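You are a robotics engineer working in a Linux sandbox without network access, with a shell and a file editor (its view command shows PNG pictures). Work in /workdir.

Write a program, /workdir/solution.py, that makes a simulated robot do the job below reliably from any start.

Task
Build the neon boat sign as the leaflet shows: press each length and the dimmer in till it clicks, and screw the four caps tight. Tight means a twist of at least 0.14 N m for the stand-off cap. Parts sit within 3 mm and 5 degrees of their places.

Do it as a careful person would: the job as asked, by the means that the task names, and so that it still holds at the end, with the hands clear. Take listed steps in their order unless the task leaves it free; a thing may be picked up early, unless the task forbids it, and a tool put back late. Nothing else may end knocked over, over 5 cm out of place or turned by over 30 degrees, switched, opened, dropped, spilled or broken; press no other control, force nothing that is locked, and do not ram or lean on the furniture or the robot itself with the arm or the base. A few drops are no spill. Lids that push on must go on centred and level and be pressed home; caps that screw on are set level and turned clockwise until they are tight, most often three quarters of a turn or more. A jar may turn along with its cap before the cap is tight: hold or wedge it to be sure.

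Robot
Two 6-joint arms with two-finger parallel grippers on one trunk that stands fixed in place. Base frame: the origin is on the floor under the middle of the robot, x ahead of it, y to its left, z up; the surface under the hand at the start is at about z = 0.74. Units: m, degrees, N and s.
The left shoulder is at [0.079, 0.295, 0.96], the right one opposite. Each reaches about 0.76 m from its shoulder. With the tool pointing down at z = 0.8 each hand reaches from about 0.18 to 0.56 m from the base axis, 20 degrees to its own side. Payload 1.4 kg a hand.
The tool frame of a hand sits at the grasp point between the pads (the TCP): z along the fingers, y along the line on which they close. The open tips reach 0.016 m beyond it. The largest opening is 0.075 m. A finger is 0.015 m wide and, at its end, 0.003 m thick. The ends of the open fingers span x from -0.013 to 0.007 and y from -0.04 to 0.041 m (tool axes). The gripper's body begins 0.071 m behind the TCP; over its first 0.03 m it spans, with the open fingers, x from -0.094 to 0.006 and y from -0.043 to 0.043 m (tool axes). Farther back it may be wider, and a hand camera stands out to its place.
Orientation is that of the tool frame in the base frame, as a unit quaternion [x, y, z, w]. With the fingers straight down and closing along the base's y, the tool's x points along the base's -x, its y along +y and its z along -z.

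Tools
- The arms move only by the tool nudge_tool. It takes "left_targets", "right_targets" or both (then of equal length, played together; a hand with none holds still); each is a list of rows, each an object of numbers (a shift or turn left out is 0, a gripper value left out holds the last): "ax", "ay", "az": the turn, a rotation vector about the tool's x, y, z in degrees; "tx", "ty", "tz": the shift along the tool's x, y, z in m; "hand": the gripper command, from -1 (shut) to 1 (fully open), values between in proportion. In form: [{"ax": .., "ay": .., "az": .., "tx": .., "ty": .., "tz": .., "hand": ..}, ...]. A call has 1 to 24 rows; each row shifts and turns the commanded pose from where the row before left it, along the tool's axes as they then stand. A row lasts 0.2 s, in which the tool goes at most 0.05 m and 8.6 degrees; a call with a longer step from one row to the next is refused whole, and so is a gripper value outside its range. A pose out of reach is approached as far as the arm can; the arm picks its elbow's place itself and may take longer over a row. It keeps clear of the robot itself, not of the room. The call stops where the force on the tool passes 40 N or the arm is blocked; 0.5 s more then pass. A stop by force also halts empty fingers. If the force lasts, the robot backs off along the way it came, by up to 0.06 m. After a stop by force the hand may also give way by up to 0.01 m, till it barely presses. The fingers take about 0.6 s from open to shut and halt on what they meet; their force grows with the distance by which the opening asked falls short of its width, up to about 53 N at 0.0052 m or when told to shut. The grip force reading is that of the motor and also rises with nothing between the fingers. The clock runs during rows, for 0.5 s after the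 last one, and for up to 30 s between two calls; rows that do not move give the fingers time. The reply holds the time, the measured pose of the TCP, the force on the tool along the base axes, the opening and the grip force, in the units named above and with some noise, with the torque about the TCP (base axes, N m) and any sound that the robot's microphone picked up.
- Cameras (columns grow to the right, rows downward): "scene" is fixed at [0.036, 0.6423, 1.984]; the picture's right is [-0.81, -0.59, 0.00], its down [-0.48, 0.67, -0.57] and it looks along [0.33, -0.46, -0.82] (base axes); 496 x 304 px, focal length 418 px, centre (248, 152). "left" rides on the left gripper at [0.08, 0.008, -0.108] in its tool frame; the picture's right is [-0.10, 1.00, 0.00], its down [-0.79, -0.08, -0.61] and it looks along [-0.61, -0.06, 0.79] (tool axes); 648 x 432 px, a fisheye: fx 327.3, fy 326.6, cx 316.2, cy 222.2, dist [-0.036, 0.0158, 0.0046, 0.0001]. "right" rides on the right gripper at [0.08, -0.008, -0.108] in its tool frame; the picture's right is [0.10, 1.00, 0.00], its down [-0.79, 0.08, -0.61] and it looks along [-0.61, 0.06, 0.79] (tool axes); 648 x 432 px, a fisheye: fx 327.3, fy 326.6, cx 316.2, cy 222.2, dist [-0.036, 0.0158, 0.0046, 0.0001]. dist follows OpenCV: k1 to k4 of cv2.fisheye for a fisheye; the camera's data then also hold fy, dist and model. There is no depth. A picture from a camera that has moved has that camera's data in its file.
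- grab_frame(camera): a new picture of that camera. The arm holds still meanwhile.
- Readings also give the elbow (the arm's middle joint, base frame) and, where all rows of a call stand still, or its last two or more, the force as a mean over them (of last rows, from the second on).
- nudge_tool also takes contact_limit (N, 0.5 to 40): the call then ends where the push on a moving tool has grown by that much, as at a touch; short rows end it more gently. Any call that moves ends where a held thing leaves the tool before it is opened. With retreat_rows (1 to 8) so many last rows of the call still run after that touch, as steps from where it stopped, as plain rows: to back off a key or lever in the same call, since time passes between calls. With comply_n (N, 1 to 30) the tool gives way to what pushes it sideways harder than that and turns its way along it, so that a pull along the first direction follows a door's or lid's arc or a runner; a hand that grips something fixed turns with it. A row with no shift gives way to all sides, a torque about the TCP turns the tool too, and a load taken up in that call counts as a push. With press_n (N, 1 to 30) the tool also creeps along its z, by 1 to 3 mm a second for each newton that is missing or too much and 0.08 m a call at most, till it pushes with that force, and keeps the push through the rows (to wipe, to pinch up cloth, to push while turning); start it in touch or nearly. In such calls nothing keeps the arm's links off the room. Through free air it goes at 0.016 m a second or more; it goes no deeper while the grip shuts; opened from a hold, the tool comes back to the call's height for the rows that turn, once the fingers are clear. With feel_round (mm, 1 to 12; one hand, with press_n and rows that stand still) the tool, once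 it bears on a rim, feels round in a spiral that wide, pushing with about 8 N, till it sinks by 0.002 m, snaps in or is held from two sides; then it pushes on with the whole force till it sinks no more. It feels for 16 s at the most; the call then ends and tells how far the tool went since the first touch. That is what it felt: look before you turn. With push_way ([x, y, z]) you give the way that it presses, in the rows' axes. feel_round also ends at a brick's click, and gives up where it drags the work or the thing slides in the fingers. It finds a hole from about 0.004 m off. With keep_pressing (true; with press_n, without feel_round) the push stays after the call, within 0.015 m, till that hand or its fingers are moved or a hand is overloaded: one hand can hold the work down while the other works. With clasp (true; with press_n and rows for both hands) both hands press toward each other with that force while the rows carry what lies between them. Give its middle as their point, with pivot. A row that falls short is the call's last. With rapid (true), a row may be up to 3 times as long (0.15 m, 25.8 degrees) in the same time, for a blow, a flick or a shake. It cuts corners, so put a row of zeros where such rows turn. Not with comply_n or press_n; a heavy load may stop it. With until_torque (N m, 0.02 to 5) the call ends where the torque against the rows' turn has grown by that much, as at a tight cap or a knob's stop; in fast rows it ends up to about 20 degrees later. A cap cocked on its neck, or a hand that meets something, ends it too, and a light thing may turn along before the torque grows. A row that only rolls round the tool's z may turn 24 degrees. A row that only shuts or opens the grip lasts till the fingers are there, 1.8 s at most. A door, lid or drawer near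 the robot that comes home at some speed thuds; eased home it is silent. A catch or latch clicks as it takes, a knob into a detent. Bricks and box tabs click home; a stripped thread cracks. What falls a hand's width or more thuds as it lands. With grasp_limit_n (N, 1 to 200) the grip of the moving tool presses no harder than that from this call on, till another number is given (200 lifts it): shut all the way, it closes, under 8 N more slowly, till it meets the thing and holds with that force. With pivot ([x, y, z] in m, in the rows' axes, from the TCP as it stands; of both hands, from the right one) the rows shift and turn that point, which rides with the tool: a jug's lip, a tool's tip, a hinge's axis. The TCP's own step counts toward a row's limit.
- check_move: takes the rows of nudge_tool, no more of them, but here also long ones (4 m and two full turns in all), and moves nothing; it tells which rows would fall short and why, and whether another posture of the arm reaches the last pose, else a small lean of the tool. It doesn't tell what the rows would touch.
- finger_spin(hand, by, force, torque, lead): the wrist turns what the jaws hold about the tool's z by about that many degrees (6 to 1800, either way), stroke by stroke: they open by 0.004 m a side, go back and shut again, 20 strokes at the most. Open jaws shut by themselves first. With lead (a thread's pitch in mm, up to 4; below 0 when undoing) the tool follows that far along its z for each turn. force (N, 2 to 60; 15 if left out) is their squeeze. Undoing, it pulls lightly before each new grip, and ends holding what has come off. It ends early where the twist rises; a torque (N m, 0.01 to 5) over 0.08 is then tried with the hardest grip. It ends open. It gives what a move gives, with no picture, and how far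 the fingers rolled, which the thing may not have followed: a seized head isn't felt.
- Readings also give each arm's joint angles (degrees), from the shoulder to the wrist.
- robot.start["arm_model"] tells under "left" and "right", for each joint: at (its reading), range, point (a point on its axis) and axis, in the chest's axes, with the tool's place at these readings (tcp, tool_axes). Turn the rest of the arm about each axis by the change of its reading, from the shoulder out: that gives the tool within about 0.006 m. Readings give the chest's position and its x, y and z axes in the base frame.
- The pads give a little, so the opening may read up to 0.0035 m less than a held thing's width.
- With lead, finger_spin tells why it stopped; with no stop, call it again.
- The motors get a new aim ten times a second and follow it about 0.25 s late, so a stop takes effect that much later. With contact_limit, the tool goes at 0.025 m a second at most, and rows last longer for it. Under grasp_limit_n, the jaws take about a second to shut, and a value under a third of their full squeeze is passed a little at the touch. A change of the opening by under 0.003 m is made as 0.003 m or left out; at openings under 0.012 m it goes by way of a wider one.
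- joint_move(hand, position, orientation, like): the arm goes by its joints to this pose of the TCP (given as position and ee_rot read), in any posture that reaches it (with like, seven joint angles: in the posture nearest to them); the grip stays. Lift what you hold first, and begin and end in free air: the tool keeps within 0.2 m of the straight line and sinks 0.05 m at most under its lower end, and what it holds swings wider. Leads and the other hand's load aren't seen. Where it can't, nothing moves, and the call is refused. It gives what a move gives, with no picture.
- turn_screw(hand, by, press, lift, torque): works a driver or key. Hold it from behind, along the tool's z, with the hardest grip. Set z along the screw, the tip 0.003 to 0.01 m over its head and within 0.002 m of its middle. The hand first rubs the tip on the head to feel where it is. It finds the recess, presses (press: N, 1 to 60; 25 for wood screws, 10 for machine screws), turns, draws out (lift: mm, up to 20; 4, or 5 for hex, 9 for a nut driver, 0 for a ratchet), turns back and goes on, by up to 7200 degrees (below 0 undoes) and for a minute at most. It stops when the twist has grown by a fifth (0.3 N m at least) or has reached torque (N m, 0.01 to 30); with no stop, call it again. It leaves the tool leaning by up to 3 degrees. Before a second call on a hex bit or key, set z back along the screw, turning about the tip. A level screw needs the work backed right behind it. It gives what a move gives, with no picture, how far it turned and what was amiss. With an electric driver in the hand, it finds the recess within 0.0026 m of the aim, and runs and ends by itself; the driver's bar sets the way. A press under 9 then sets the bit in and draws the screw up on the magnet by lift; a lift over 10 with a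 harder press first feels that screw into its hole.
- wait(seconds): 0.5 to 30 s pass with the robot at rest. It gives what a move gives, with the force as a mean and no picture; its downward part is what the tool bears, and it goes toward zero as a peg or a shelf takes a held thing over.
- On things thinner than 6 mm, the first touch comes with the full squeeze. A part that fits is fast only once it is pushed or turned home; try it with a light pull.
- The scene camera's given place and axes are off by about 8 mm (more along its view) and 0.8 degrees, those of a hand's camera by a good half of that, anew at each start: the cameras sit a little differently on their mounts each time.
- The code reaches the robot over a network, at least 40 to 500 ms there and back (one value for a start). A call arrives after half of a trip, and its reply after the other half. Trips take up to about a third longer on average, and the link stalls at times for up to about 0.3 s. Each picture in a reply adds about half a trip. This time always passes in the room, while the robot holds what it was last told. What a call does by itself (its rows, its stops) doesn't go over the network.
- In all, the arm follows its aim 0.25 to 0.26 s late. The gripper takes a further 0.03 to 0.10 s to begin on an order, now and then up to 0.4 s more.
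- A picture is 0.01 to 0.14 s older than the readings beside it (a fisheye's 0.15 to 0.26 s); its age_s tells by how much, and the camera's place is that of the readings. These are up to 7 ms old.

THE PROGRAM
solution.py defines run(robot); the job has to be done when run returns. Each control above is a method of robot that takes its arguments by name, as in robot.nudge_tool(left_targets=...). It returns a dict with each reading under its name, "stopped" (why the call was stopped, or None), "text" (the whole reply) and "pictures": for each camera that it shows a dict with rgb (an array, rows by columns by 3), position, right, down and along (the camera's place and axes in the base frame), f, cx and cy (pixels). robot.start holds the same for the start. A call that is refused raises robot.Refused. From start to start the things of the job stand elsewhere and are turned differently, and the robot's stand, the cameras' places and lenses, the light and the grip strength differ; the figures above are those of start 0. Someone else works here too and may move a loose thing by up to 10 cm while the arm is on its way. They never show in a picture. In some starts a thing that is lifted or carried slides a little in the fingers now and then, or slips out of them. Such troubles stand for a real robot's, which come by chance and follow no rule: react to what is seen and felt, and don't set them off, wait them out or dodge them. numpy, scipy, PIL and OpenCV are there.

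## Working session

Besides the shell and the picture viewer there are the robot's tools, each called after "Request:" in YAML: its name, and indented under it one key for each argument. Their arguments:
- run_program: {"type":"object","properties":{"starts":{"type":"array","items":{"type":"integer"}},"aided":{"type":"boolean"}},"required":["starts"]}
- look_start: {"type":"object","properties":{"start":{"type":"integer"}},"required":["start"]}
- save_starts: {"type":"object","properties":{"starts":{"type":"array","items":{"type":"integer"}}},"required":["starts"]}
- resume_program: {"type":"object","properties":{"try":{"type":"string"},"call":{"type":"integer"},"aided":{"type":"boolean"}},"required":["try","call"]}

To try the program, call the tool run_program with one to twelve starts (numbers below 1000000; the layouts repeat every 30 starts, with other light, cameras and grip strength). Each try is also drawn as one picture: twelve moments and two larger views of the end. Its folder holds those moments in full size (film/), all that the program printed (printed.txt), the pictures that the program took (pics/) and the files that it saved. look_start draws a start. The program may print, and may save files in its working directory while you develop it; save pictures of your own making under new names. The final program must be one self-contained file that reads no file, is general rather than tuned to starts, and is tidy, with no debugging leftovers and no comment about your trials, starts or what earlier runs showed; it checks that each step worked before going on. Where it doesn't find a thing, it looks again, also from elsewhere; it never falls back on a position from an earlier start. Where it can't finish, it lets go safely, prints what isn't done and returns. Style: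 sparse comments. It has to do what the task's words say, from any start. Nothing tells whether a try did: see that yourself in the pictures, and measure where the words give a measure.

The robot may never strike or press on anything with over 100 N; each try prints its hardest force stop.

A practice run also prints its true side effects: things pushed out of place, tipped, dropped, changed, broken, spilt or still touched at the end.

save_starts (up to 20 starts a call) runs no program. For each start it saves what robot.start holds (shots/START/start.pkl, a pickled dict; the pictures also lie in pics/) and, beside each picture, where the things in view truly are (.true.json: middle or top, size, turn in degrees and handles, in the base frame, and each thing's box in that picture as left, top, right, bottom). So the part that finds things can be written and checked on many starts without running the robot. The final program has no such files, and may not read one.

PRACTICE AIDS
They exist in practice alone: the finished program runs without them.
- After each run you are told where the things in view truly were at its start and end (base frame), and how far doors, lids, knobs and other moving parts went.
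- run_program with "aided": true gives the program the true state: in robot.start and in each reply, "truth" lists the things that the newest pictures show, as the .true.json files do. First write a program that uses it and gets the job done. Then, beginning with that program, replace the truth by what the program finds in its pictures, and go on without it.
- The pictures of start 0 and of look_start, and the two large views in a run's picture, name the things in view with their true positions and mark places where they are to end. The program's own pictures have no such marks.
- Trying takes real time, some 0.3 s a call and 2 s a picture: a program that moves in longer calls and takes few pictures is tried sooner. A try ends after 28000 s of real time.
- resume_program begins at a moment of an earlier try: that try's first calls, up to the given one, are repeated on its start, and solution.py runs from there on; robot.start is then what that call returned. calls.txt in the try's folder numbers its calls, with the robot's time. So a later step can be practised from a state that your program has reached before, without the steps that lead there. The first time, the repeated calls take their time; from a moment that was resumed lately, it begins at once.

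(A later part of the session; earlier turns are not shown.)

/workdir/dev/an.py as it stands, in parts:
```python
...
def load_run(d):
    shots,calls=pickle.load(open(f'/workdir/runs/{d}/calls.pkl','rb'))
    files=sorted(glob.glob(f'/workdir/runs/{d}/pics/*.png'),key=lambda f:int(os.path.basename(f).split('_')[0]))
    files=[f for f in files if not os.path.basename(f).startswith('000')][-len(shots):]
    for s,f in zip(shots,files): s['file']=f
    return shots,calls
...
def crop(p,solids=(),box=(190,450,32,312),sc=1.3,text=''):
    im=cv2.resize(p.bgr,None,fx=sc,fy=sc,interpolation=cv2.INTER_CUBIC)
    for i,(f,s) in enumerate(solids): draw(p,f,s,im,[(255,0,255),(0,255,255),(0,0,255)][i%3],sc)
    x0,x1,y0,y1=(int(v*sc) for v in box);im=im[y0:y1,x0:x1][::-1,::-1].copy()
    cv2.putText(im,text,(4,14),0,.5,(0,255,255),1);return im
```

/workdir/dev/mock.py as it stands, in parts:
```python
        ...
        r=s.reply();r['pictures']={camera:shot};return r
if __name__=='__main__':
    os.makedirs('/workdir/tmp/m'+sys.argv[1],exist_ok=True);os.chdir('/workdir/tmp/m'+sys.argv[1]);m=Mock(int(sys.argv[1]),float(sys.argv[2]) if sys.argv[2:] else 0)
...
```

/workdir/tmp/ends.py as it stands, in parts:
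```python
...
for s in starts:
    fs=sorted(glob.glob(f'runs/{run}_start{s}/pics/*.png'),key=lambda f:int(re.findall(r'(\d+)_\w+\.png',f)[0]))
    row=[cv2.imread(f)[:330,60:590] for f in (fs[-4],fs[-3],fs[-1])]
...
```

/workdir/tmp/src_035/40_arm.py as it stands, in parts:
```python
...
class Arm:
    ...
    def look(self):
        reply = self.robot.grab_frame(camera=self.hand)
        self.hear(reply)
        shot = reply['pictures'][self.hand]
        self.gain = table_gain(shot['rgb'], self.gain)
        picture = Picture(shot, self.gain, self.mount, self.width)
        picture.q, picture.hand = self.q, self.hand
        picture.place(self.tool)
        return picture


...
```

View /workdir/tmp/ends_a.png

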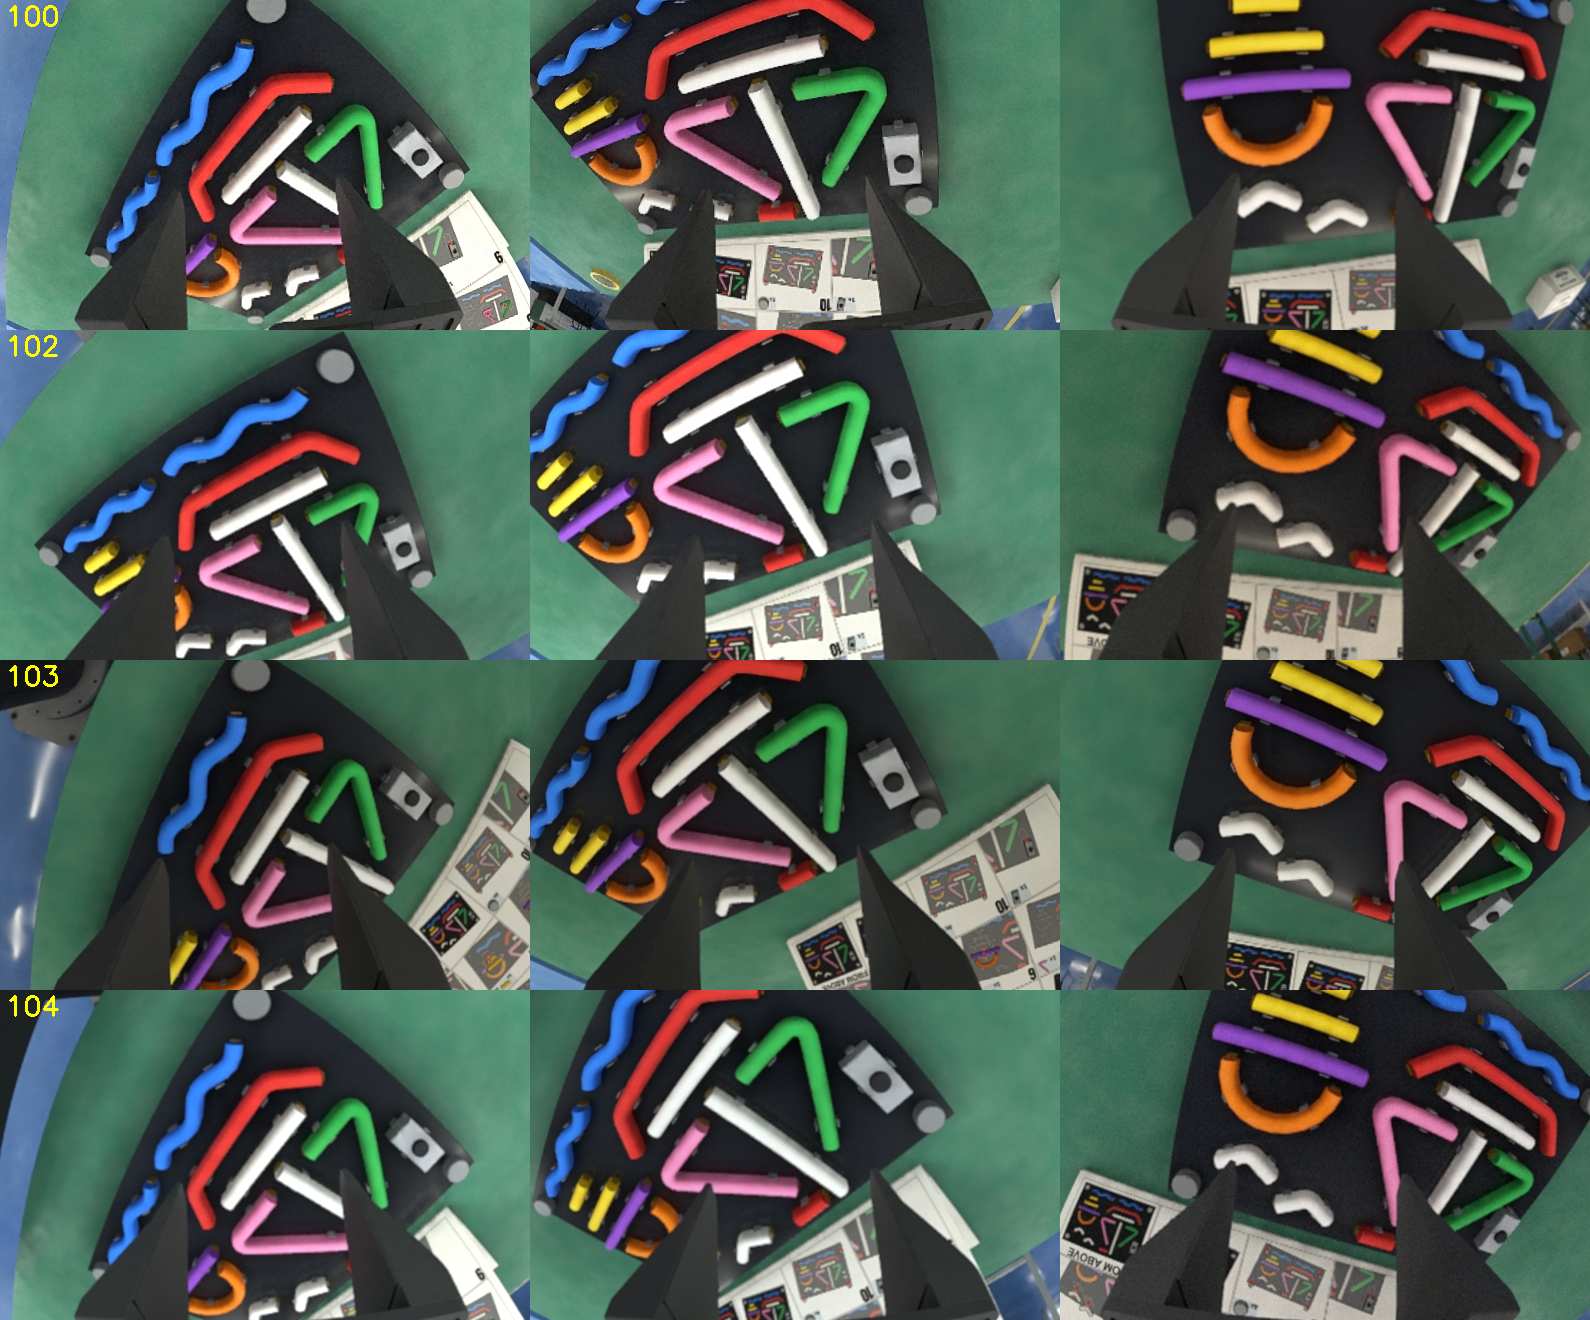

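View /workdir/tmp/ends_b.png

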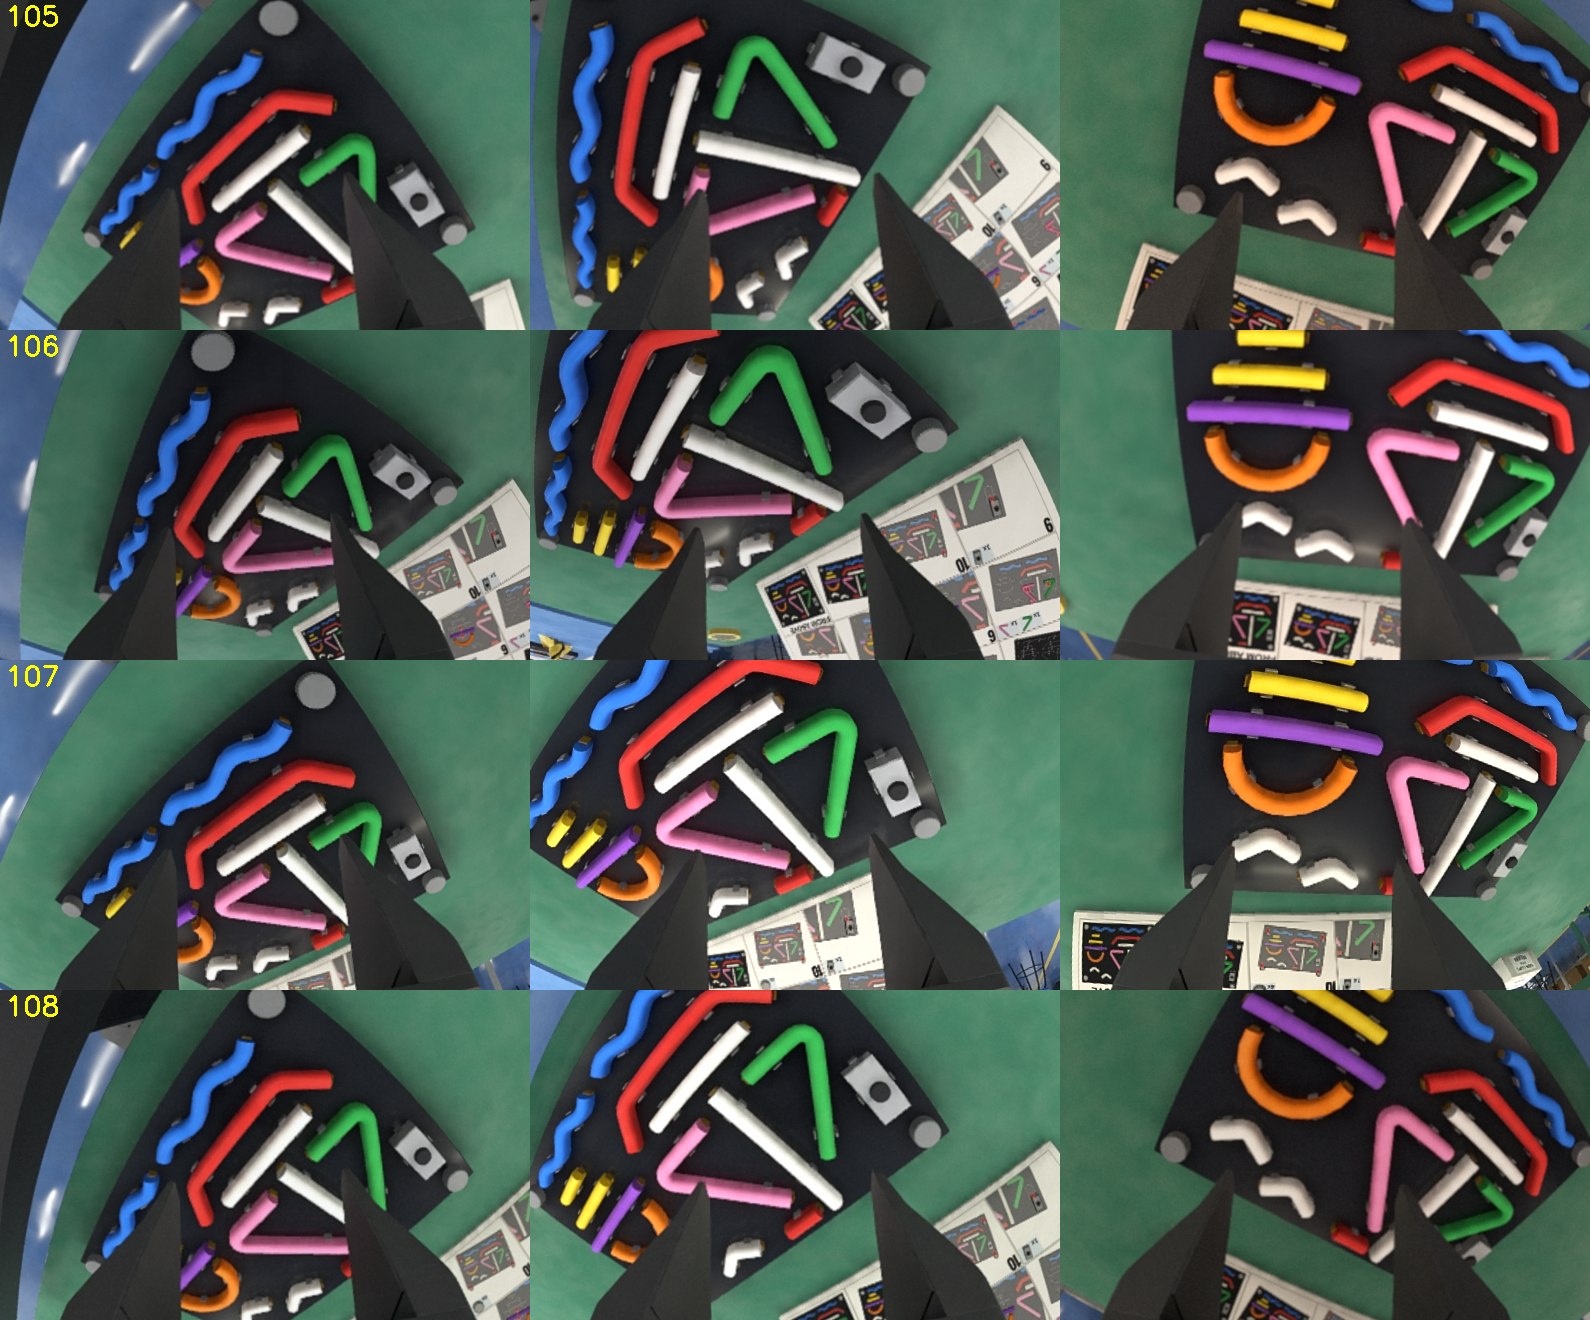

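View /workdir/tmp/ends_c.png

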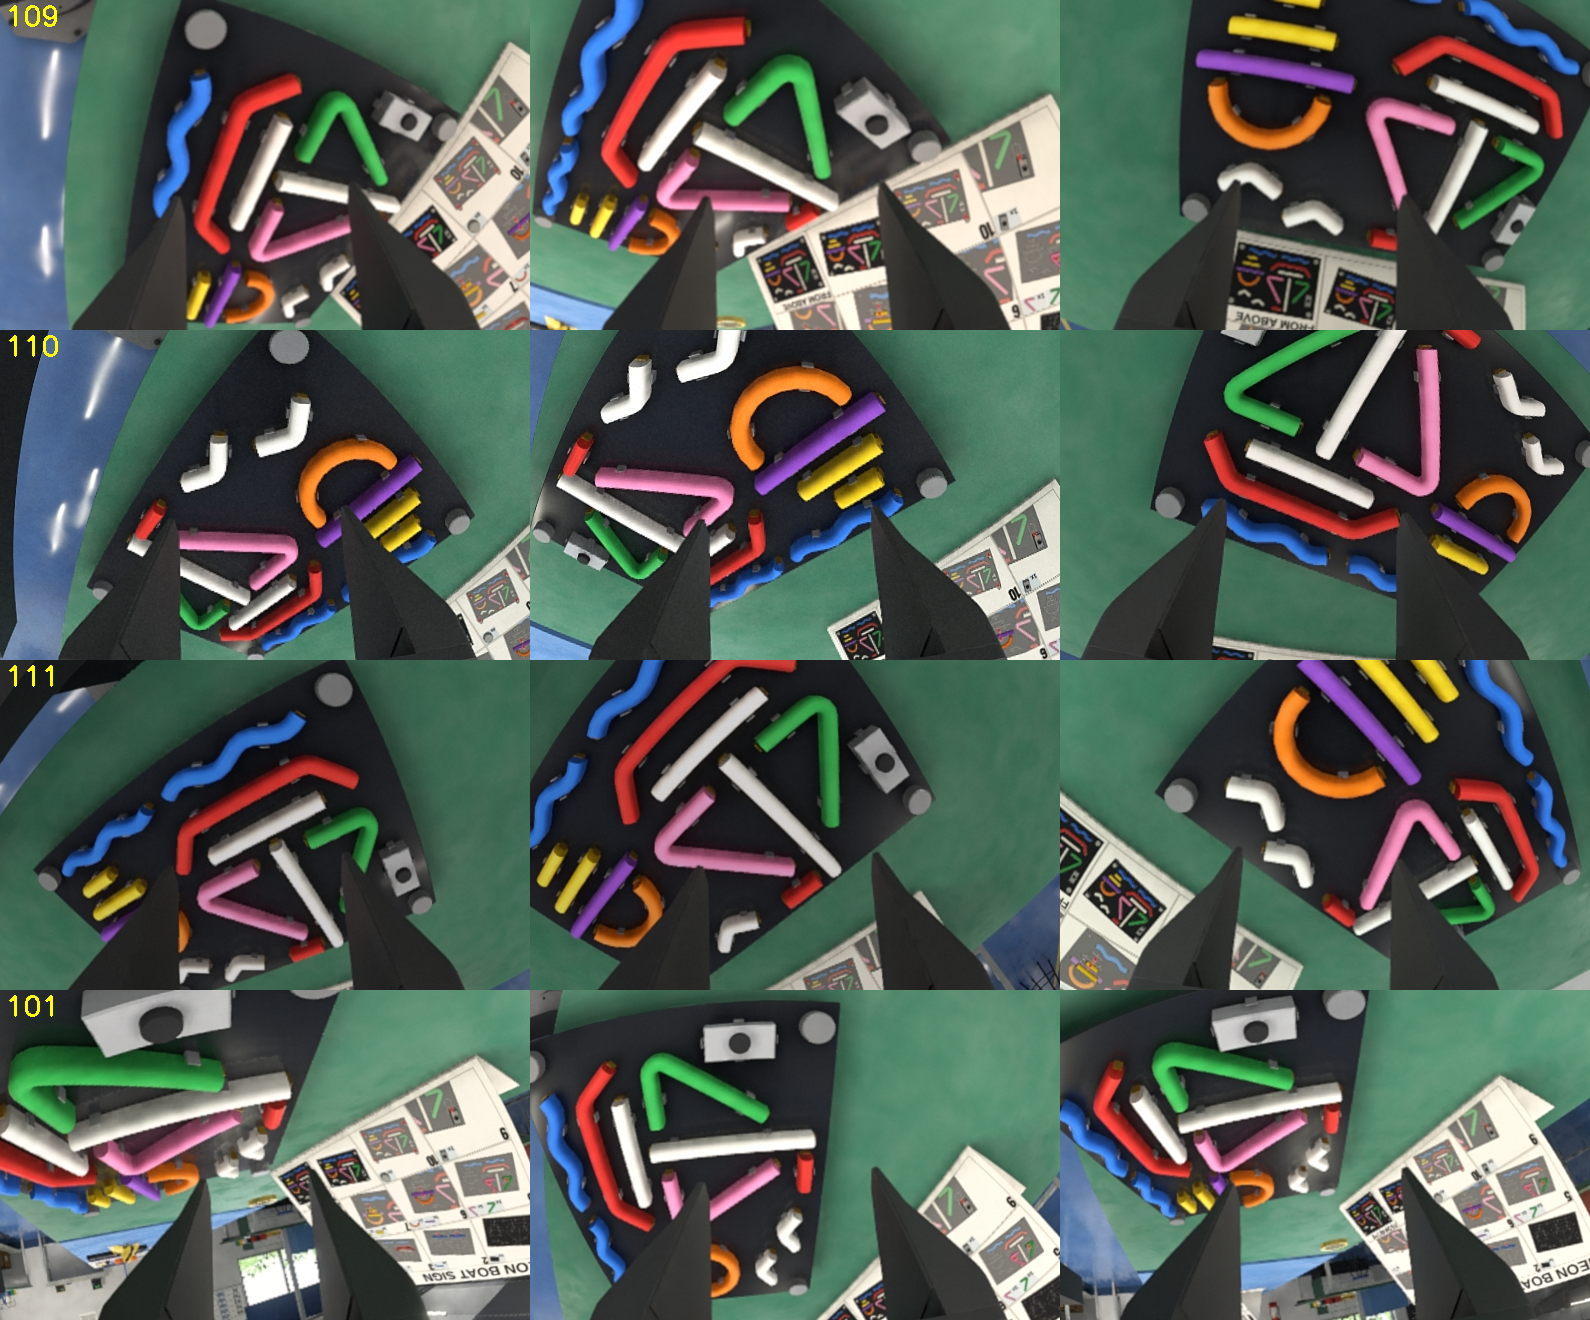

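```bash
cd /workdir; grep -v '#dbg$' src/80_work.py
```

```text
# ---------------------------------------------------------------- picking and placing

GRIP_FORCE = 45
RAKE_DEPTH = 0.022  # aimed so far below the table, the soft arm bears on it with a few newtons
IN_GRIP = (0.0012, 0.0008, 0.0012, 1.5, 1.5, 2.5)
BETWEEN_LOOKS = (0.0013, 0.0013, 0.0013, 0.2, 0.2, 1.5)
SLID, CAP_SLID = (0.006, 0.004, 0.006, 10, 10, 5), (0.003, 0.003, 0.003, 3, 3, 1)


def way_out(tool):
    """Upward along the plane of the pads."""
    closing = tool[:3, 1]
    return unit(UP - closing * closing[2])


def fingertips(arm):
    return apply(arm.tool, (0, 0, 0.014))


def bear_on(arm, touch):
    """Sets the fingertips on a part with a light push; gives how far below it they are aimed."""
    arm.settle(arm.raised(touch, 0.006), arm.aiming_weights([fingertips(arm)]), 2)
    depth = 0.003 + 0.025 * jacobian(arm.hand, arm.q)[2, 1] ** 2
    arm.sink_to(touch, depth)
    return depth


def fills_grip(arm, span):
    return max(span - 0.011, 0.003) < arm.width < span + 0.004


def least_share(thing):
    """How much of a loose part's outline has to show."""
    return 0.5 if thing.shape.upright.name == 'cap' else 0.55 if is_raised(thing.pose) else 0.7


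class Handler(Cell):
    """Moves loose parts about."""

    def widest_opening(self, arm, tool, least):
        relief = Relief(self.bench)
        room = relief.clearance(arm, tool, least)
        for extra in (0.012, 0.008, 0.004):
            if all(relief.clearance(arm, tool, least + e) >= min(room, 0.001) for e in np.arange(0.002, extra + 0.003, 0.002)):
                return least + extra
        return least

    def confirm(self, thing, picture, fit):
        """Brings a part's pose up to date; if the fit does not show it, the part has to be found anew."""
        raised = is_raised(thing.pose)
        afloat = is_raised(fit.pose) and self.bench.off_board(apply(fit.pose, thing.shape.line)).min() > 0.015
        if afloat or fit.share < least_share(thing) or np.sqrt(np.trace(fit.covariance[:2, :2])) > (0.01 if raised else 0.0065):
            self.misses.append(thing.pose[:3, 3])
            self.bench.forget(thing)
            self.bench.note(picture)
            raise Trouble('the %s does not lie where it was seen' % thing.shape.name)
        thing.pose, thing.distance = settled(fit.pose), norm(fit.pose[:3, 3] - picture.camera[:3, 3])

    def find_foot(self, thing, contrary):
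        """Looks at a length on its side from beside it, to tell its sharp-edged foot from its rounded top."""
        def rate_eyes(eyes):
            x, y, z = apply(inv(thing.pose), eyes).T
            return ((np.degrees(np.arctan2(abs(y), z)) - 43) / 6) ** 2 + (x / 0.12) ** 2

        picture = self.view_part(self.nearest_arm(thing.pose[:3, 3]), thing, rate_eyes)
        if picture:
            facing = thing.pose @ pose(turn(2, 0 if apply(inv(thing.pose), picture.camera[:3, 3])[1] > 0 else 180))
            _, (_, toward), (_, away) = fit_resting(self.bench.past_board(picture, thing), thing.shape, facing, WIDE)
            fit = toward if shows_crease(picture, thing.shape, toward.pose) != contrary else away
            fit.share = max(toward.share, away.share)
            self.confirm(thing, picture, fit)
        thing.foot_known = True

    def overlook(self, arm, thing, tool):
        """Takes a picture of a part from a little behind a pose of the hand, and steep enough to tell distances."""
        tilt, back = grid(np.arange(0, 46, 7.5), (0.05, 0.07, 0.09, 0.12)).T
        tools = tool @ pose(turn(1, tilt)) @ pose(None, np.outer(back, -UP))
        eyes = (tools @ arm.mount)[:, :3, 3]
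        slant = angle_between(eyes - tool[:3, 3], UP)
        cost = (strain(arm, tools, 0) / 2 + ((slant - 35).clip(0) / 8) ** 2 + (tilt / 25) ** 2 + ((back - 0.09) / 0.02) ** 2
                + HIDDEN * self.bench.hidden(eyes, thing))
        cost[clearances(Relief(self.bench), arm, tools, WIDE_OPEN, np.isfinite(cost)) < 0.015] = np.inf
        self.travel(arm, [tools[cost.argmin()] if np.isfinite(cost.min()) else shifted(tool, HOVER * UP)], WIDE_OPEN)
        return arm.look()

    def locate(self, thing, picture, leeway=0.012):
        """Gives a part's pose as this picture shows it, and that pose's covariance."""
        expected = thing.pose
        ways = fit_resting(self.bench.past_board(picture, thing), thing.shape, expected, WIDE)
        shape, fit = likeliest(ways, thing.shape)
        self.confirm(thing, picture, fit)
        if shape is not thing.shape:
            thing.shape, thing.foot_known = shape, False
            raise Trouble('the %s rests on another side than expected' % shape.name)
        fit = next(fit for way, fit in ways if way is shape)
        lies = pose(expected[:3, :3], fit.pose[:3, 3]) if shape.name == 'cap' else fit.pose
        thing.pose = settled(lies)
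        if norm(apply(expected, shape.line) - apply(thing.pose, shape.line)).max() > leeway:
            raise Trouble('the %s has moved' % shape.name)
        return lies, fit.covariance

    def approach(self, move):
        """Brings the hand to just over a part, by two pictures; gives the part's pose as this arm sees it."""
        arm, thing, shape = move.arm, move.thing, move.thing.shape
        first = self.overlook(arm, thing, thing.pose @ move.hold)
        lies, covariance = self.locate(thing, first)
        tool = lies @ move.hold
        opening = move.opening if move.squared is None else self.widest_opening(arm, thing.pose @ move.hold, move.opening)
        way = way_out(tool)
        arm.glide(arm.joints(np.array([shifted(tool, 0.04 * way), arm.near(tool, 0.02 * way)])), opening)
        for reaches in ((8, 5, 3), WIDE):
            second = self.bench.past_board(arm.look(), thing)
            if is_raised(lies):
                fit = fit_shape([first, second], shape, lies, (0.006, 0.006, 0.006, 5, 5, 3), (12, *reaches))
            else:
                fit = fit_shape([second], shape, lies, covariance + variances(BETWEEN_LOOKS), reaches)
            if fit.share > 0.75 * least_share(thing) and norm(fit.pose[:3, 3] - lies[:3, 3]) < 0.015:
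                return fit.pose
        raise Trouble('the %s has moved' % shape.name)

    def roll_over(self, move):
        """Sets one fingertip on a length that lies on its side and spreads the fingers, which tips it onto its foot."""
        arm, thing = move.arm, move.thing
        lies = self.approach(move)
        touch = lies @ move.hold
        bear_on(arm, touch)
        self.bench.remove(thing)
        thing = Thing(thing.shape.upright, thing.pose @ pose(None, (0, 0.0135, 0)))
        self.bench.things.append(thing)
        arm.send(np.linspace(arm.aim, arm.aim + arm.nod(arm.q, 0.005), len(SPREAD))[1:], SPREAD[1:])
        onward = np.degrees(np.linalg.lstsq(jacobian(arm.hand, arm.q), np.r_[0.01 * lies[:3, 1], 0, 0, 0], 0.02)[0])
        for _ in range(3):
            if apply(inv(lies) @ arm.tool, fingers(arm.width))[:, 2].min() > 0.007:  # the fingertip is still on top
                arm.send(np.linspace(arm.aim, arm.aim + onward, 3)[1:])
        arm.glide(arm.joints(np.array([shifted(touch, height * UP) for height in (0.015, HOVER)])))
        self.locate(thing, self.overlook(arm, thing, shifted(touch, lies[:3, 1] * 0.012)), np.inf)

    def rake_in(self, move):
        """Sets the shut fingertips down beyond a part, and draws it toward the arm."""
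        arm, thing = move.arm, move.thing
        picture = self.view_from_above(arm, thing)
        if picture:
            self.locate(thing, picture)
        start, end = thing.pose @ move.hold, thing.pose @ move.spot
        self.travel(arm, [arm.raised(start, height) for height in (HOVER + 0.01, 0.025)], 0)
        arm.sink_to(start, RAKE_DEPTH)
        self.bench.forget(thing)
        thing.pose = shifted(thing.pose, 0.6 * (end - start)[:3, 3])
        self.last_seen = thing.pose[:3, 3]
        pressed = arm.joints(blend(start, end, 14)) + arm.nod(arm.q, RAKE_DEPTH)
        arm.glide(np.r_[pressed, arm.joints(np.array([shifted(end, height * UP) for height in (0, 0.02, HOVER)]))])
        picture = self.view_from_above(arm, thing)
        if picture:
            self.bench.note(picture)

    def close_on(self, arm, shape, lies, hold, leeway, deep=False):
        """Comes down around a part and grips it; gives how far the hand was off along its pads."""
        tool = lies @ hold
        arm.ease(tool)
        arm.settle(tool, tries=3)
        if deep:
            arm.sink_to(tool, 0.005)
        miss = arm.miss(tool)[:3]
        if max(abs(miss @ tool[:3, 1]), 1.4 * -miss[2], norm(miss) / 2) > leeway:
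            raise Trouble('the fingers do not get round the %s' % shape.name)
        along_pads = untwist(inv(tool) @ arm.tool) * (1, 0, 1, 0, 1, 0)
        arm.grip(0, grasp_limit_n=GRIP_FORCE)
        if not fills_grip(arm, shape.span(hold)):
            raise Trouble('the fingers have missed the %s' % shape.name)
        return twist(along_pads)

    def take(self, move):
        arm, thing = move.arm, move.thing
        raised = is_raised(thing.pose)
        deep = move.kind != 'seat' and not raised and angle_between(move.hold[:3, 2], -UP) > 30  # heights are less sure then
        off = self.close_on(arm, thing.shape, self.approach(move), move.hold, 0.009 if raised else 0.006, deep)
        self.lift(arm, thing, move.squared @ off)

    def lift(self, arm, thing, grasp):
        self.bench.remove(thing)
        self.held, self.grasp, self.first_grasp = thing, grasp, grasp
        arm.glide(arm.joints(np.array([shifted(arm.tool, HOVER * UP)])))
        self.check_hold(arm, arm.look())

    @property
    def span(self):
        return self.held.shape.span(self.grasp)

    def check_hold(self, arm, picture):
        """Finds how the part sits in the fingers; gives its pose and its shape as squashed by them."""
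        def attempt(scale, spreads, reaches):
            shape = held.squashed(self.grasp, scale)
            return fit_shape([picture], shape, arm.tool @ inv(self.first_grasp), spreads, reaches,
                             apply(self.grasp, (0, 0, 0.012)), arm.tool @ inv(self.grasp)), shape

        def doubt(attempted):
            return 4 * attempted[0].misfit * attempted[0].visible + attempted[0].surprise

        held = self.held.shape
        if not fills_grip(arm, self.span):
            raise Trouble('the %s has slipped out' % held.name)
        squash = (arm.width + 0.0008) / self.span
        scales = (1,) if held.name == 'cap' else (1, 0.96, 0.92) if squash > 0.85 else squash + np.array([0, -0.04, 0.04])
        wide = CAP_SLID if held.name == 'cap' else SLID
        best = min((attempt(s, IN_GRIP, r) for s in scales for r in ((4, 3, 3), (10, 6, 4, 3, 3))), key=doubt)
        slid = min((attempt(s, wide, (18, 14, 10, 6, 4, 3, 3)) for s in scales), key=doubt)
        better = slid[0].share > max(best[0].share + 0.08, 0.65 * (held.name == 'cap')) or best[0].surprise > 40
        if better and doubt(slid) < doubt(best) - 40:
            best, self.first_grasp = slid, inv(slid[0].pose) @ arm.tool
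        self.grasp = inv(best[0].pose) @ arm.tool
        return best[0].pose, best[1]

    def back_out(self, arm):
        tool, way = arm.tool, way_out(arm.tool)
        arm.ease(shifted(tool, 0.008 * way))
        arm.glide(arm.joints(np.array([shifted(tool, 0.016 * way), shifted(tool, 0.016 * way + 0.026 * UP)])))

    def let_go(self, arm, opening):
        self.held = None
        arm.grip(opening)
        self.back_out(arm)

    def lower(self, arm, spot, tip=0):
        shape = self.held.shape
        tool = spot @ set_down(shape, self.grasp, tip)
        self.travel(arm, [shifted(tool, HOVER * UP), arm.near(tool, 0.016 * UP)])
        self.check_hold(arm, arm.look())
        tool = spot @ set_down(shape, self.grasp, tip)
        arm.ease(shifted(tool, -0.006 * UP))
        if arm.miss(tool)[2] < -0.008:
            raise Trouble('something is in the way of the %s' % shape.name)

    def note_set_down(self, shape, lies):
        thing, self.held = self.held, None
        thing.shape, thing.pose, thing.distance, thing.foot_known = shape, flat_pose(*lies[:2, 3], TABLE_Z, yaw_of(lies)), 0.6, False
        self.bench.things.append(thing)

    def put(self, arm, spot):
        self.lower(arm, spot)
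        opening = self.span + 0.012
        self.note_set_down(self.held.shape, arm.tool @ inv(self.grasp))
        self.let_go(arm, opening)

    def set_aside(self, arm):
        """Puts what the hand holds on a free spot of the table."""
        shape = self.held.shape
        spots, crowded = self.bench.free_spots(shape)
        tools = spots @ set_down(shape, self.grasp)
        cost = crowded + strain(arm, tools) + 3 * norm(tools[:, :3, 3] - arm.tool[:3, 3]) + self.random.random(len(tools)) / 2
        best = np.argsort(cost)[:min(np.isfinite(cost).sum(), 300)]
        best = best[Relief(self.bench).clearance(arm, shifted(tools[best], 0.004 * UP), self.span + 0.012) > 0]
        if not len(best):
            raise Trouble('there is no room for the %s' % shape.name)
        self.put(arm, spots[best[0]])


# ---------------------------------------------------------------- fitting parts to the board

PRESSES = (23, 32, 38)  # N
ENTRY = 0.007  # how far over its seat a part meets the clips' lead-ins
ON_TOP = 0.008  # and how far over it the part rests on the clips
NUDGES = (0, -0.0017, 0.0017, -0.0032, 0.0032)


def key_points(place):
    """Where a part has to go in: at its ends and its clips."""
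    return np.r_[place.shape.line[[0, -1]], np.c_[place.clips, np.zeros(len(place.clips))]]


def line_of_sight(arm, board):
    """The way from the camera to the fingertips, in the board's axes, for each metre over the ground."""
    ray = (fingertips(arm) - apply(arm.tool, arm.mount[:3, 3])) @ board[:3, :3]
    return ray / norm(ray[:2])


class Fitter(Handler):
    def sight(self, arm, board, picture=None, just_seen=False):
        """Finds the held part and the board in one picture; gives the board's pose as this arm sees it."""
        picture = picture or arm.look()
        held = [self.check_hold(arm, picture)] if self.held else []
        for reaches, least in (((8, 5, 3, 3), 0.45), ((*WIDE, 3), 0.52)):
            fit = fit_board(picture, self.bench.places, board, (0.004, 0.004, 0.003, 1, 1, 1), reaches, held)
            if fit.share > least:
                return fit.pose
        if just_seen and picture.camera[2, 3] < BOARD_Z + 0.06:  # from so low it shows little
            return board
        self.board_in_doubt = True
        raise Trouble('the board is not where it was')

    def come_over(self, arm, tool, above, opening=None):
        """Goes to a pose above one on the board, and notes if the board has shifted."""
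        board = self.bench.board
        self.travel(arm, [shifted(board @ tool, HOVER * UP), above], opening)
        seen = self.sight(arm, board)
        if norm((seen @ tool - board @ tool)[:2, 3]) > 0.003:
            self.calibration.move_board(seen)
        return seen

    def hover(self, arm, seat):
        """The pose from which the shoulder lowers the held part into the lead-ins, just clear of the clips."""
        entry = shifted(seat @ self.grasp, ENTRY * UP)
        lowest = apply(arm.raised(entry, 0.01) @ inv(self.grasp), self.held.shape.points)[:, 2].min()
        return arm.raised(entry, 0.01 + seat[2, 3] - SEAT_HEIGHT + CLIP_HEIGHT + 0.005 - lowest)

    def line_up(self, arm, place, board, seat):
        weights = arm.aiming_weights(apply(arm.tool @ inv(self.grasp), key_points(place)))
        arm.settle(self.hover(arm, board @ seat), weights, 2.5, 2)
        board = self.sight(arm, board, just_seen=True)
        arm.settle(self.hover(arm, board @ seat), weights, 1.5, 5)
        return board

    def gauge(self, arm, place, board, seat):
        """Looks how far the held part's ends and clip points are from their places; gives the board's pose too."""
        points = key_points(place)
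        if self.clicked:
            return board, 0 * points
        board = self.sight(arm, board, just_seen=True)
        off = apply(inv(board) @ arm.tool @ inv(self.grasp), points) - apply(seat, points)
        return board, off

    def press(self, arm, middle):
        """Presses a gripped part harder and harder till the click, at last leaning over beyond its middle."""
        beyond, most = middle + 0.8 * (middle - fingertips(arm)) * (1, 1, 0), arm.steady_force(middle) - 0.2
        pushes = [(middle, min(force, most)) for before, force in zip((0, *PRESSES), PRESSES) if before + 2 < most]
        self.push_till_click(arm, pushes + [(beyond, min(PRESSES[-1], most - 1))] * int(norm(beyond - middle) > 0.004))

    def push_till_click(self, arm, pushes):
        with contextlib.suppress(Trouble):
            for point, force in pushes:
                if not self.clicked:
                    arm.push(point, force)

    def note_click(self, place):
        clicked = self.clicked
        self.listen_anew()
        if clicked and place.shape.name != 'cap':
            place.state = 'seated'

    def bring(self, arm, place):
        """Carries the held part over its place; gives the board's pose, and the part's pose on the board."""
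        cost, seat, short = (a[0] for a in rate_seats(self.bench, Relief(self.bench), arm, place, self.grasp[None]))
        if not np.isfinite(cost):
            raise Trouble('the %s cannot be seated from this grip' % place.shape.name)
        above, seat = arm.raised(shifted(seat @ self.grasp, ENTRY * UP), 0.016), inv(self.bench.board) @ seat
        self.listen_anew()
        return self.come_over(arm, seat @ self.grasp, above), seat, short

    def leave(self, arm, place, board):
        place.state, place.turned = 'loose', 0
        self.let_go(arm, self.widest_opening(arm, self.bench.board @ inv(board) @ arm.tool, self.span + 0.006))
        self.note_click(place)

    def seat(self, arm, places):
        """Lowers the held part into the first place that it fits, and presses it in."""
        place, nudges = places[0], [0, *NUDGES]
        board, seat, short = self.bring(arm, place)
        for attempt, nudge in enumerate(nudges):
            ray = line_of_sight(arm, board)
            aimed = shifted(seat, nudge * ray * (1, 1, 0))
            board = self.line_up(arm, place, board, aimed)
            if place.shape.name == 'wave' and arm.width < 0.009 and len(places) > 1:  # it fills the grip only over its own place
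                self.held.misfits.append(place)
                return self.seat(arm, places[1:])
            arm.sink_to(board @ seat @ self.grasp, -0.003)
            board, off = self.gauge(arm, place, board, seat)
            if not self.clicked and off[:, 2].mean() < max(0.007, short + 0.0025):
                self.press(arm, apply(board @ seat, place.shape.centre))
                board, off = self.gauge(arm, place, board, seat)
            if off[:, 2].max() < 0.006:
                return self.leave(arm, place, board)
            if attempt == 0:  # heights and distances along the line of sight err together
                nudges[1] = np.clip((off[:, 2].mean() - ON_TOP) / ray[2], -0.003, 0.003)
            arm.sink_to(self.hover(arm, board @ aimed), 0)
        raise Trouble('the %s does not go into its place' % place.shape.name)

    def lies_in_place(self, place):
        """Looks at a part that is not yet fast. One that lies amiss, or resists every press, is to be taken out again."""
        shape, seat = place.shape, self.bench.board @ place.seat
        arm = self.nearest_arm(seat[:3, 3])
        picture = self.view_from_above(arm, Thing(shape, seat))
        if not picture:
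            return True
        seat = self.sight(arm, self.bench.board, picture) @ place.seat
        fits = [fit_shape([picture], shape, shifted(seat, 0.003 * UP), (0.005, 0.005, 0.003, 8, 8, 6), r) for r in (WIDE[2:], WIDE)]
        fit = min(fits, key=lambda fit: fit.misfit)
        off = apply(inv(seat) @ fit.pose, key_points(place)) - key_points(place)
        resists = shape.name != 'cap' and place.tries == (4 if off[:, 2].mean() > 0.003 else 6)
        if fit.share < 0.5 and place.tries > 2:
            place.state, self.dropped[shape] = 'empty', seat[:3, 3]
        elif fit.share >= 0.5 and (norm(off[:, :2]).max() > 0.0035 or resists):
            place.state = 'empty'
            self.bench.things.append(Thing(shape, fit.pose, 0.2))
        return place.state != 'empty'

    def press_again(self, move, place):
        """Presses a part that lies loose between its clips: with the fingertips on its top, or with a new grip."""
        arm, tool = move.arm, place.seat @ move.hold
        board = self.come_over(arm, tool, arm.near(self.bench.board @ tool, 0.02 * UP), move.opening)
        if move.kind == 'poke':
            arm.settle(arm.raised(shifted(board @ tool, 0.002 * UP), 0.008), arm.aiming_weights([fingertips(arm)]), 2)
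            arm.sink_to(board @ tool, 0.002)
            forces = min(PRESSES[0], arm.steady_force(fingertips(arm)) - 0.2), PRESSES[-1] + 2 * min(place.tries - 1, 3)
            self.push_till_click(arm, [(fingertips(arm), force) for force in forces])
        else:
            arm.settle(arm.near(board @ tool, 0.02 * UP), tries=2)
            self.close_on(arm, place.shape, shifted(board @ place.seat, MM * UP), move.hold, 0.006)
            self.press(arm, apply(board @ place.seat, place.shape.centre))
            arm.grip(move.opening)
        self.back_out(arm)
        self.note_click(place)
        if place.state != 'seated':
            raise Trouble('the %s does not click' % place.shape.name)
```

```bash
cd /workdir; grep -v '#dbg$' src/70_hands.py; ls runs/035_start101/pics | sort -V | tail -3; cat runs/035_start101/pics/$(ls runs/035_start101/pics | sort -V | tail -2 | head -1) | head -c 900
```

```text
# ---------------------------------------------------------------- getting about and looking

HOME = np.array([0.0, 5, 5, 75, 0, 0])
GAZE = unit(np.array([0, -0.2, 1]))  # toward the free part of a hand's picture
FARTHER = np.array([0, 0.04, 0.09])
HIDDEN = 12  # the cost of a view in which the board hides a part
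VIEW_ANGLES = grid(np.arange(-90, 91, 15), np.arange(-30, 46, 7.5), np.arange(-24, 25, 12))


class Cell:
    """Both arms at the bench."""

    def __init__(self, robot):
        self.robot, self.sounds = robot, []
        self.arms = {hand: Arm(robot, hand, self.sounds) for hand in SIDE}
        self.calibration = Calibration(self.arms)
        self.bench = Bench(self.calibration)
        self.busy, self.held, self.grasp, self.first_grasp = self.arms['left'], None, None, None
        self.board_in_doubt, self.misses, self.dropped, self.last_seen = False, [], {}, TABLE[:3, 3]
        self.random = np.random.default_rng(0)

    @property
    def clicked(self):
        return bool(self.sounds) and self.sounds[-1][0] == 'snap'

    def listen_anew(self):
        """Forgets what has been heard. A pop before any click means that a part near the hand has come out of its clips."""
        seated = [place for place in self.bench.places if place.state == 'seated' and place.shape.name != 'cap']
        if seated and self.sounds and self.sounds[0][0] == 'pop':
            min(seated, key=lambda p: norm(apply(self.bench.board @ p.seat, p.shape.line) - self.sounds[0][1]).min()).state = 'loose'
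        self.sounds.clear()

    def load(self, tools):
        return apply(tools @ inv(self.grasp), self.held.shape.points[::7])

    def route(self, arm, goal):
        """A joint path that keeps the hand and its load off the things on the table, and off the robot."""
        def room(q):
            tools = arm.tool_at(q)
            below = relief.clearance(arm, tools, arm.width)
            if self.held:
                below = np.minimum(below, relief.room_below(relief.fine, self.load(tools)))
            return np.c_[below, off_body(arm.hand, q) + 0.01]

        relief = Relief(self.bench)
        ends = np.array([arm.q, goal])
        first, last = np.minimum(room(ends) - 0.004, 0.03)
        for drawn in sorted(grid(*[(0, 0.2, 0.5, 1)] * 2), key=sum):
            needs = (first, np.minimum(np.maximum(first, last) + 0.03 * drawn.any(), 0.03), last)
            path = np.r_[ends[:1], ends + drawn[:, None] * (HOME - ends) * (0, 1, 1, 1, 1, 0), ends[1:]]
            if all(np.all(room(np.linspace(a, b, int(abs(b - a).max() / 2) + 2)) > need) for a, b, need in zip(path, path[1:], needs)):
                break
        return [b for a, b in zip(path, path[1:]) if abs(b - a).max() > 0.01] or [goal]

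    def park(self, arm):
        parked = HOME + (60 * SIDE[arm.hand], 0, 0, 0, 0, 0)
        if abs(arm.q - parked).max() > 5:
            arm.glide(self.route(arm, parked))

    def travel(self, arm, tools, opening=None):
        """Goes to the first of the poses and on through the others, with the other arm out of the way."""
        goals = arm.joints(np.array(tools))
        if np.isnan(goals).any():
            raise Trouble('a pose is out of reach')
        self.busy = arm
        for other in self.arms.values():
            if other is not arm:
                self.park(other)
        arm.glide([*self.route(arm, goals[0]), *goals[1:]], opening)

    def view(self, arm, point, distance, wish=(0, -10, 0), room=0.04, rate_eyes=None):
        """Takes a picture of a point, with the tool's heading, pitch and roll near those wished for.
        Of several distances it likes the first best."""
        point, angles = np.array(point, float), np.tile(VIEW_ANGLES, (np.size(distance), 1))
        away, distance = point - arm_root(arm.hand), np.repeat(distance, len(VIEW_ANGLES))
        heading, pitch, roll = angles.T
        rot = turn(2, np.degrees(np.arctan2(away[1], away[0])) + heading) @ turn(1, -pitch) @ turn(0, roll) @ DOWN @ arm.mount[:3, :3]
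        eyes = point - distance[:, None] * (rot @ GAZE)
        tools = pose(rot, eyes) @ inv(arm.mount)
        cost = strain(arm, tools, 0) + norm((angles - wish) / (45, 20, 20)) ** 2 + ((distance - distance[0]) / 0.025) ** 2
        cost += rate_eyes(eyes) if rate_eyes else 0
        hidden = np.all(abs(np.linspace(eyes, point, 12)) < np.add(BASE_CORNER, 0.02), -1).any(0)
        cost[hidden | (clearances(Relief(self.bench), arm, tools, WIDE_OPEN, np.isfinite(cost)) < room)] = np.inf
        with contextlib.suppress(Trouble):
            if np.isfinite(cost.min()):
                self.travel(arm, [tools[cost.argmin()]], None if self.held else WIDE_OPEN)
                return arm.look()
        return None

    def view_part(self, arm, thing, rate_eyes):
        return self.view(arm, thing.pose[:3, 3], max(0.13 + thing.shape.radius, 0.18) + FARTHER, room=0.02,
                         rate_eyes=lambda eyes: rate_eyes(eyes) + HIDDEN * self.bench.hidden(eyes, thing))

    def view_from_above(self, arm, thing):
        return self.view_part(arm, thing, lambda eyes: (angle_between(eyes - thing.pose[:3, 3], UP) / 16) ** 2)

    def nearest_arm(self, point):
        return self.arms['left' if point[1] > 0 else 'right']

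    def survey(self):
        """Looks over the table, and calibrates each camera on its fingers and each arm on the board."""
        pictures = []
        for arm in self.arms.values():
            side = SIDE[arm.hand]
            spots = ((0.36, 0.55), (0.6, 0.55), (0.6, 0.27), (0.33, 0.25), (0.3, 0), (0.47, 0))
            own = [p for p in (self.view(arm, (x, side * y, TABLE_Z), 0.37) for x, y in spots) if p]
            self.find_mount(arm, own)
            self.calibrate(arm, own)
            pictures += own
        for picture in pictures:
            picture.place(self.arms[picture.hand].tool_at(picture.q))
            self.bench.note(picture)
            picture.shrink()

    def find_mount(self, arm, pictures):
        """Finds the camera on the hand; if the fingers do not stand out, it looks at them over more of the table."""
        for x, y in grid((0.55, 0.45, 0.65), (0.45, 0.3, 0.6)):
            mount = fit_mount(arm.hand, pictures) if pictures else None
            if mount is not None:
                arm.mount = mount
                for picture in pictures:
                    picture.set_mount(mount)
                    picture.shrink()
                return
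            pictures += filter(None, [self.view(arm, (x, SIDE[arm.hand] * y, TABLE_Z), 0.2)])
        raise Trouble('the %s camera does not show the fingers' % arm.hand)

    def add_board_view(self, picture):
        """Finds the board near where it is expected, or else anywhere."""
        picture.place(self.arms[picture.hand].tool_at(picture.q))
        fit = self.calibration.views and find_board_near(picture, self.bench.places, [self.bench.board])
        fit = fit or search_board(picture, self.bench.places)
        if fit:
            self.calibration.add(picture, fit)
        picture.shrink()
        return bool(fit)

    def board_views(self, arm):
        for heading, x, y in grid((0, 40), (0.45, 0.38, 0.52), (-0.05, -0.18, 0.08)):
            picture = self.view(arm, (x, y, TABLE_Z), 0.34, (SIDE[arm.hand] * heading, -10, 0))
            if picture:
                yield picture
        raise Trouble('the board is nowhere to be seen')

    def find_board_again(self, arm):
        for picture in self.board_views(arm):
            fit = search_board(picture, self.bench.places)
            closer = fit and self.view(arm, fit.pose[:3, 3], 0.25)
            fit = closer and find_board_near(closer, self.bench.places, [fit.pose])
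            if fit:
                self.calibration.move_board(fit.pose)
                self.board_in_doubt = False
                self.bench.note(picture)
                return

    def calibrate(self, arm, pictures):
        side = SIDE[arm.hand]
        if not sum(self.add_board_view(p) for p in pictures[:-4:-1]):
            any(map(self.add_board_view, self.board_views(arm)))
        wishes = (((0, 0), (-50, 0, 0)), ((0.05, 0.05), (0, 25, 20)), ((0.03, -0.07), (0, 20, -20)),
                  ((-0.06, -0.04), (50, -10, 0)), ((-0.05, 0.07), (0, -15, 0)), ((0.02, 0.08), (70, 5, 0)))
        for (x, y), wish in wishes:
            picture = self.view(arm, self.bench.board[:3, 3] + (x, side * y, 0), 0.22, wish)
            if picture:
                self.add_board_view(picture)
1942_left.png
1950_left.json
1950_left.png
{"position": [0.3979, 0.354, 0.9479], "right": [0.9064, 0.3782, 0.1885], "down": [-0.032, -0.3836, 0.923], "along": [0.4213, -0.8425, -0.3355], "f": 327.3, "cx": 316.2, "cy": 222.2, "fy": 326.6, "dist": [-0.036, 0.0158, 0.0046, 0.0001], "model": "fisheye", "age_s": 0.194}
```

```bash
cd /workdir; cat > tmp/sheet.py <<'EOF'
# usage: sheet.py RUNDIR OUT t0 t1 step [cols scale]  |  numbers
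import glob,sys,re,cv2,numpy as np
def listing(d):
    fs=sorted(glob.glob(f'{d}/pics/*.png'),key=lambda f:int(re.findall(r'(\d+)_\w+\.png',f)[0]))
    fs=[f for f in fs if int(re.findall(r'(\d+)_\w+\.png',f)[0])>0]
    calls=[l.split() for l in open(f'{d}/calls.txt')];g=[(int(c[0]),float(c[1])) for c in calls if c[3]=='grab_frame']
    fs=fs[-len(g):]
    return [(f,n,t) for f,(n,t) in zip(fs,g)]
def sheet(items,out,cols=6,scale=.42,crop=None):
    ims=[]
    for f,n,t in items:
        im=cv2.imread(f)
        if crop: im=im[crop[1]:crop[3],crop[0]:crop[2]]
        im=cv2.resize(im,None,fx=scale,fy=scale,interpolation=cv2.INTER_AREA if scale<1 else cv2.INTER_CUBIC)
        cv2.putText(im,'%s c%d %.0fs'%(f.split('/')[-1][:-4].replace('_left','L').replace('_right','R'),n,t),(3,13),0,.45,(0,255,255),1);ims.append(im)
    while len(ims)%cols: ims.append(ims[0]*0)
    cv2.imwrite(out,np.vstack([np.hstack(ims[i:i+cols]) for i in range(0,len(ims),cols)]))
if __name__=='__main__':
    L=listing(sys.argv[1]);t0,t1,step=float(sys.argv[3]),float(sys.argv[4]),int(sys.argv[5])
    it=[x for x in L if t0<=x[2]<=t1][::step];print(len(L),len(it))
    sheet(it,sys.argv[2],*( [int(sys.argv[6]),float(sys.argv[7])] if sys.argv[6:] else []))
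EOF
python3 tmp/sheet.py runs/035_start101 tmp/s1.png 2100 2560 1 7 .36
```

```text
452 77
```

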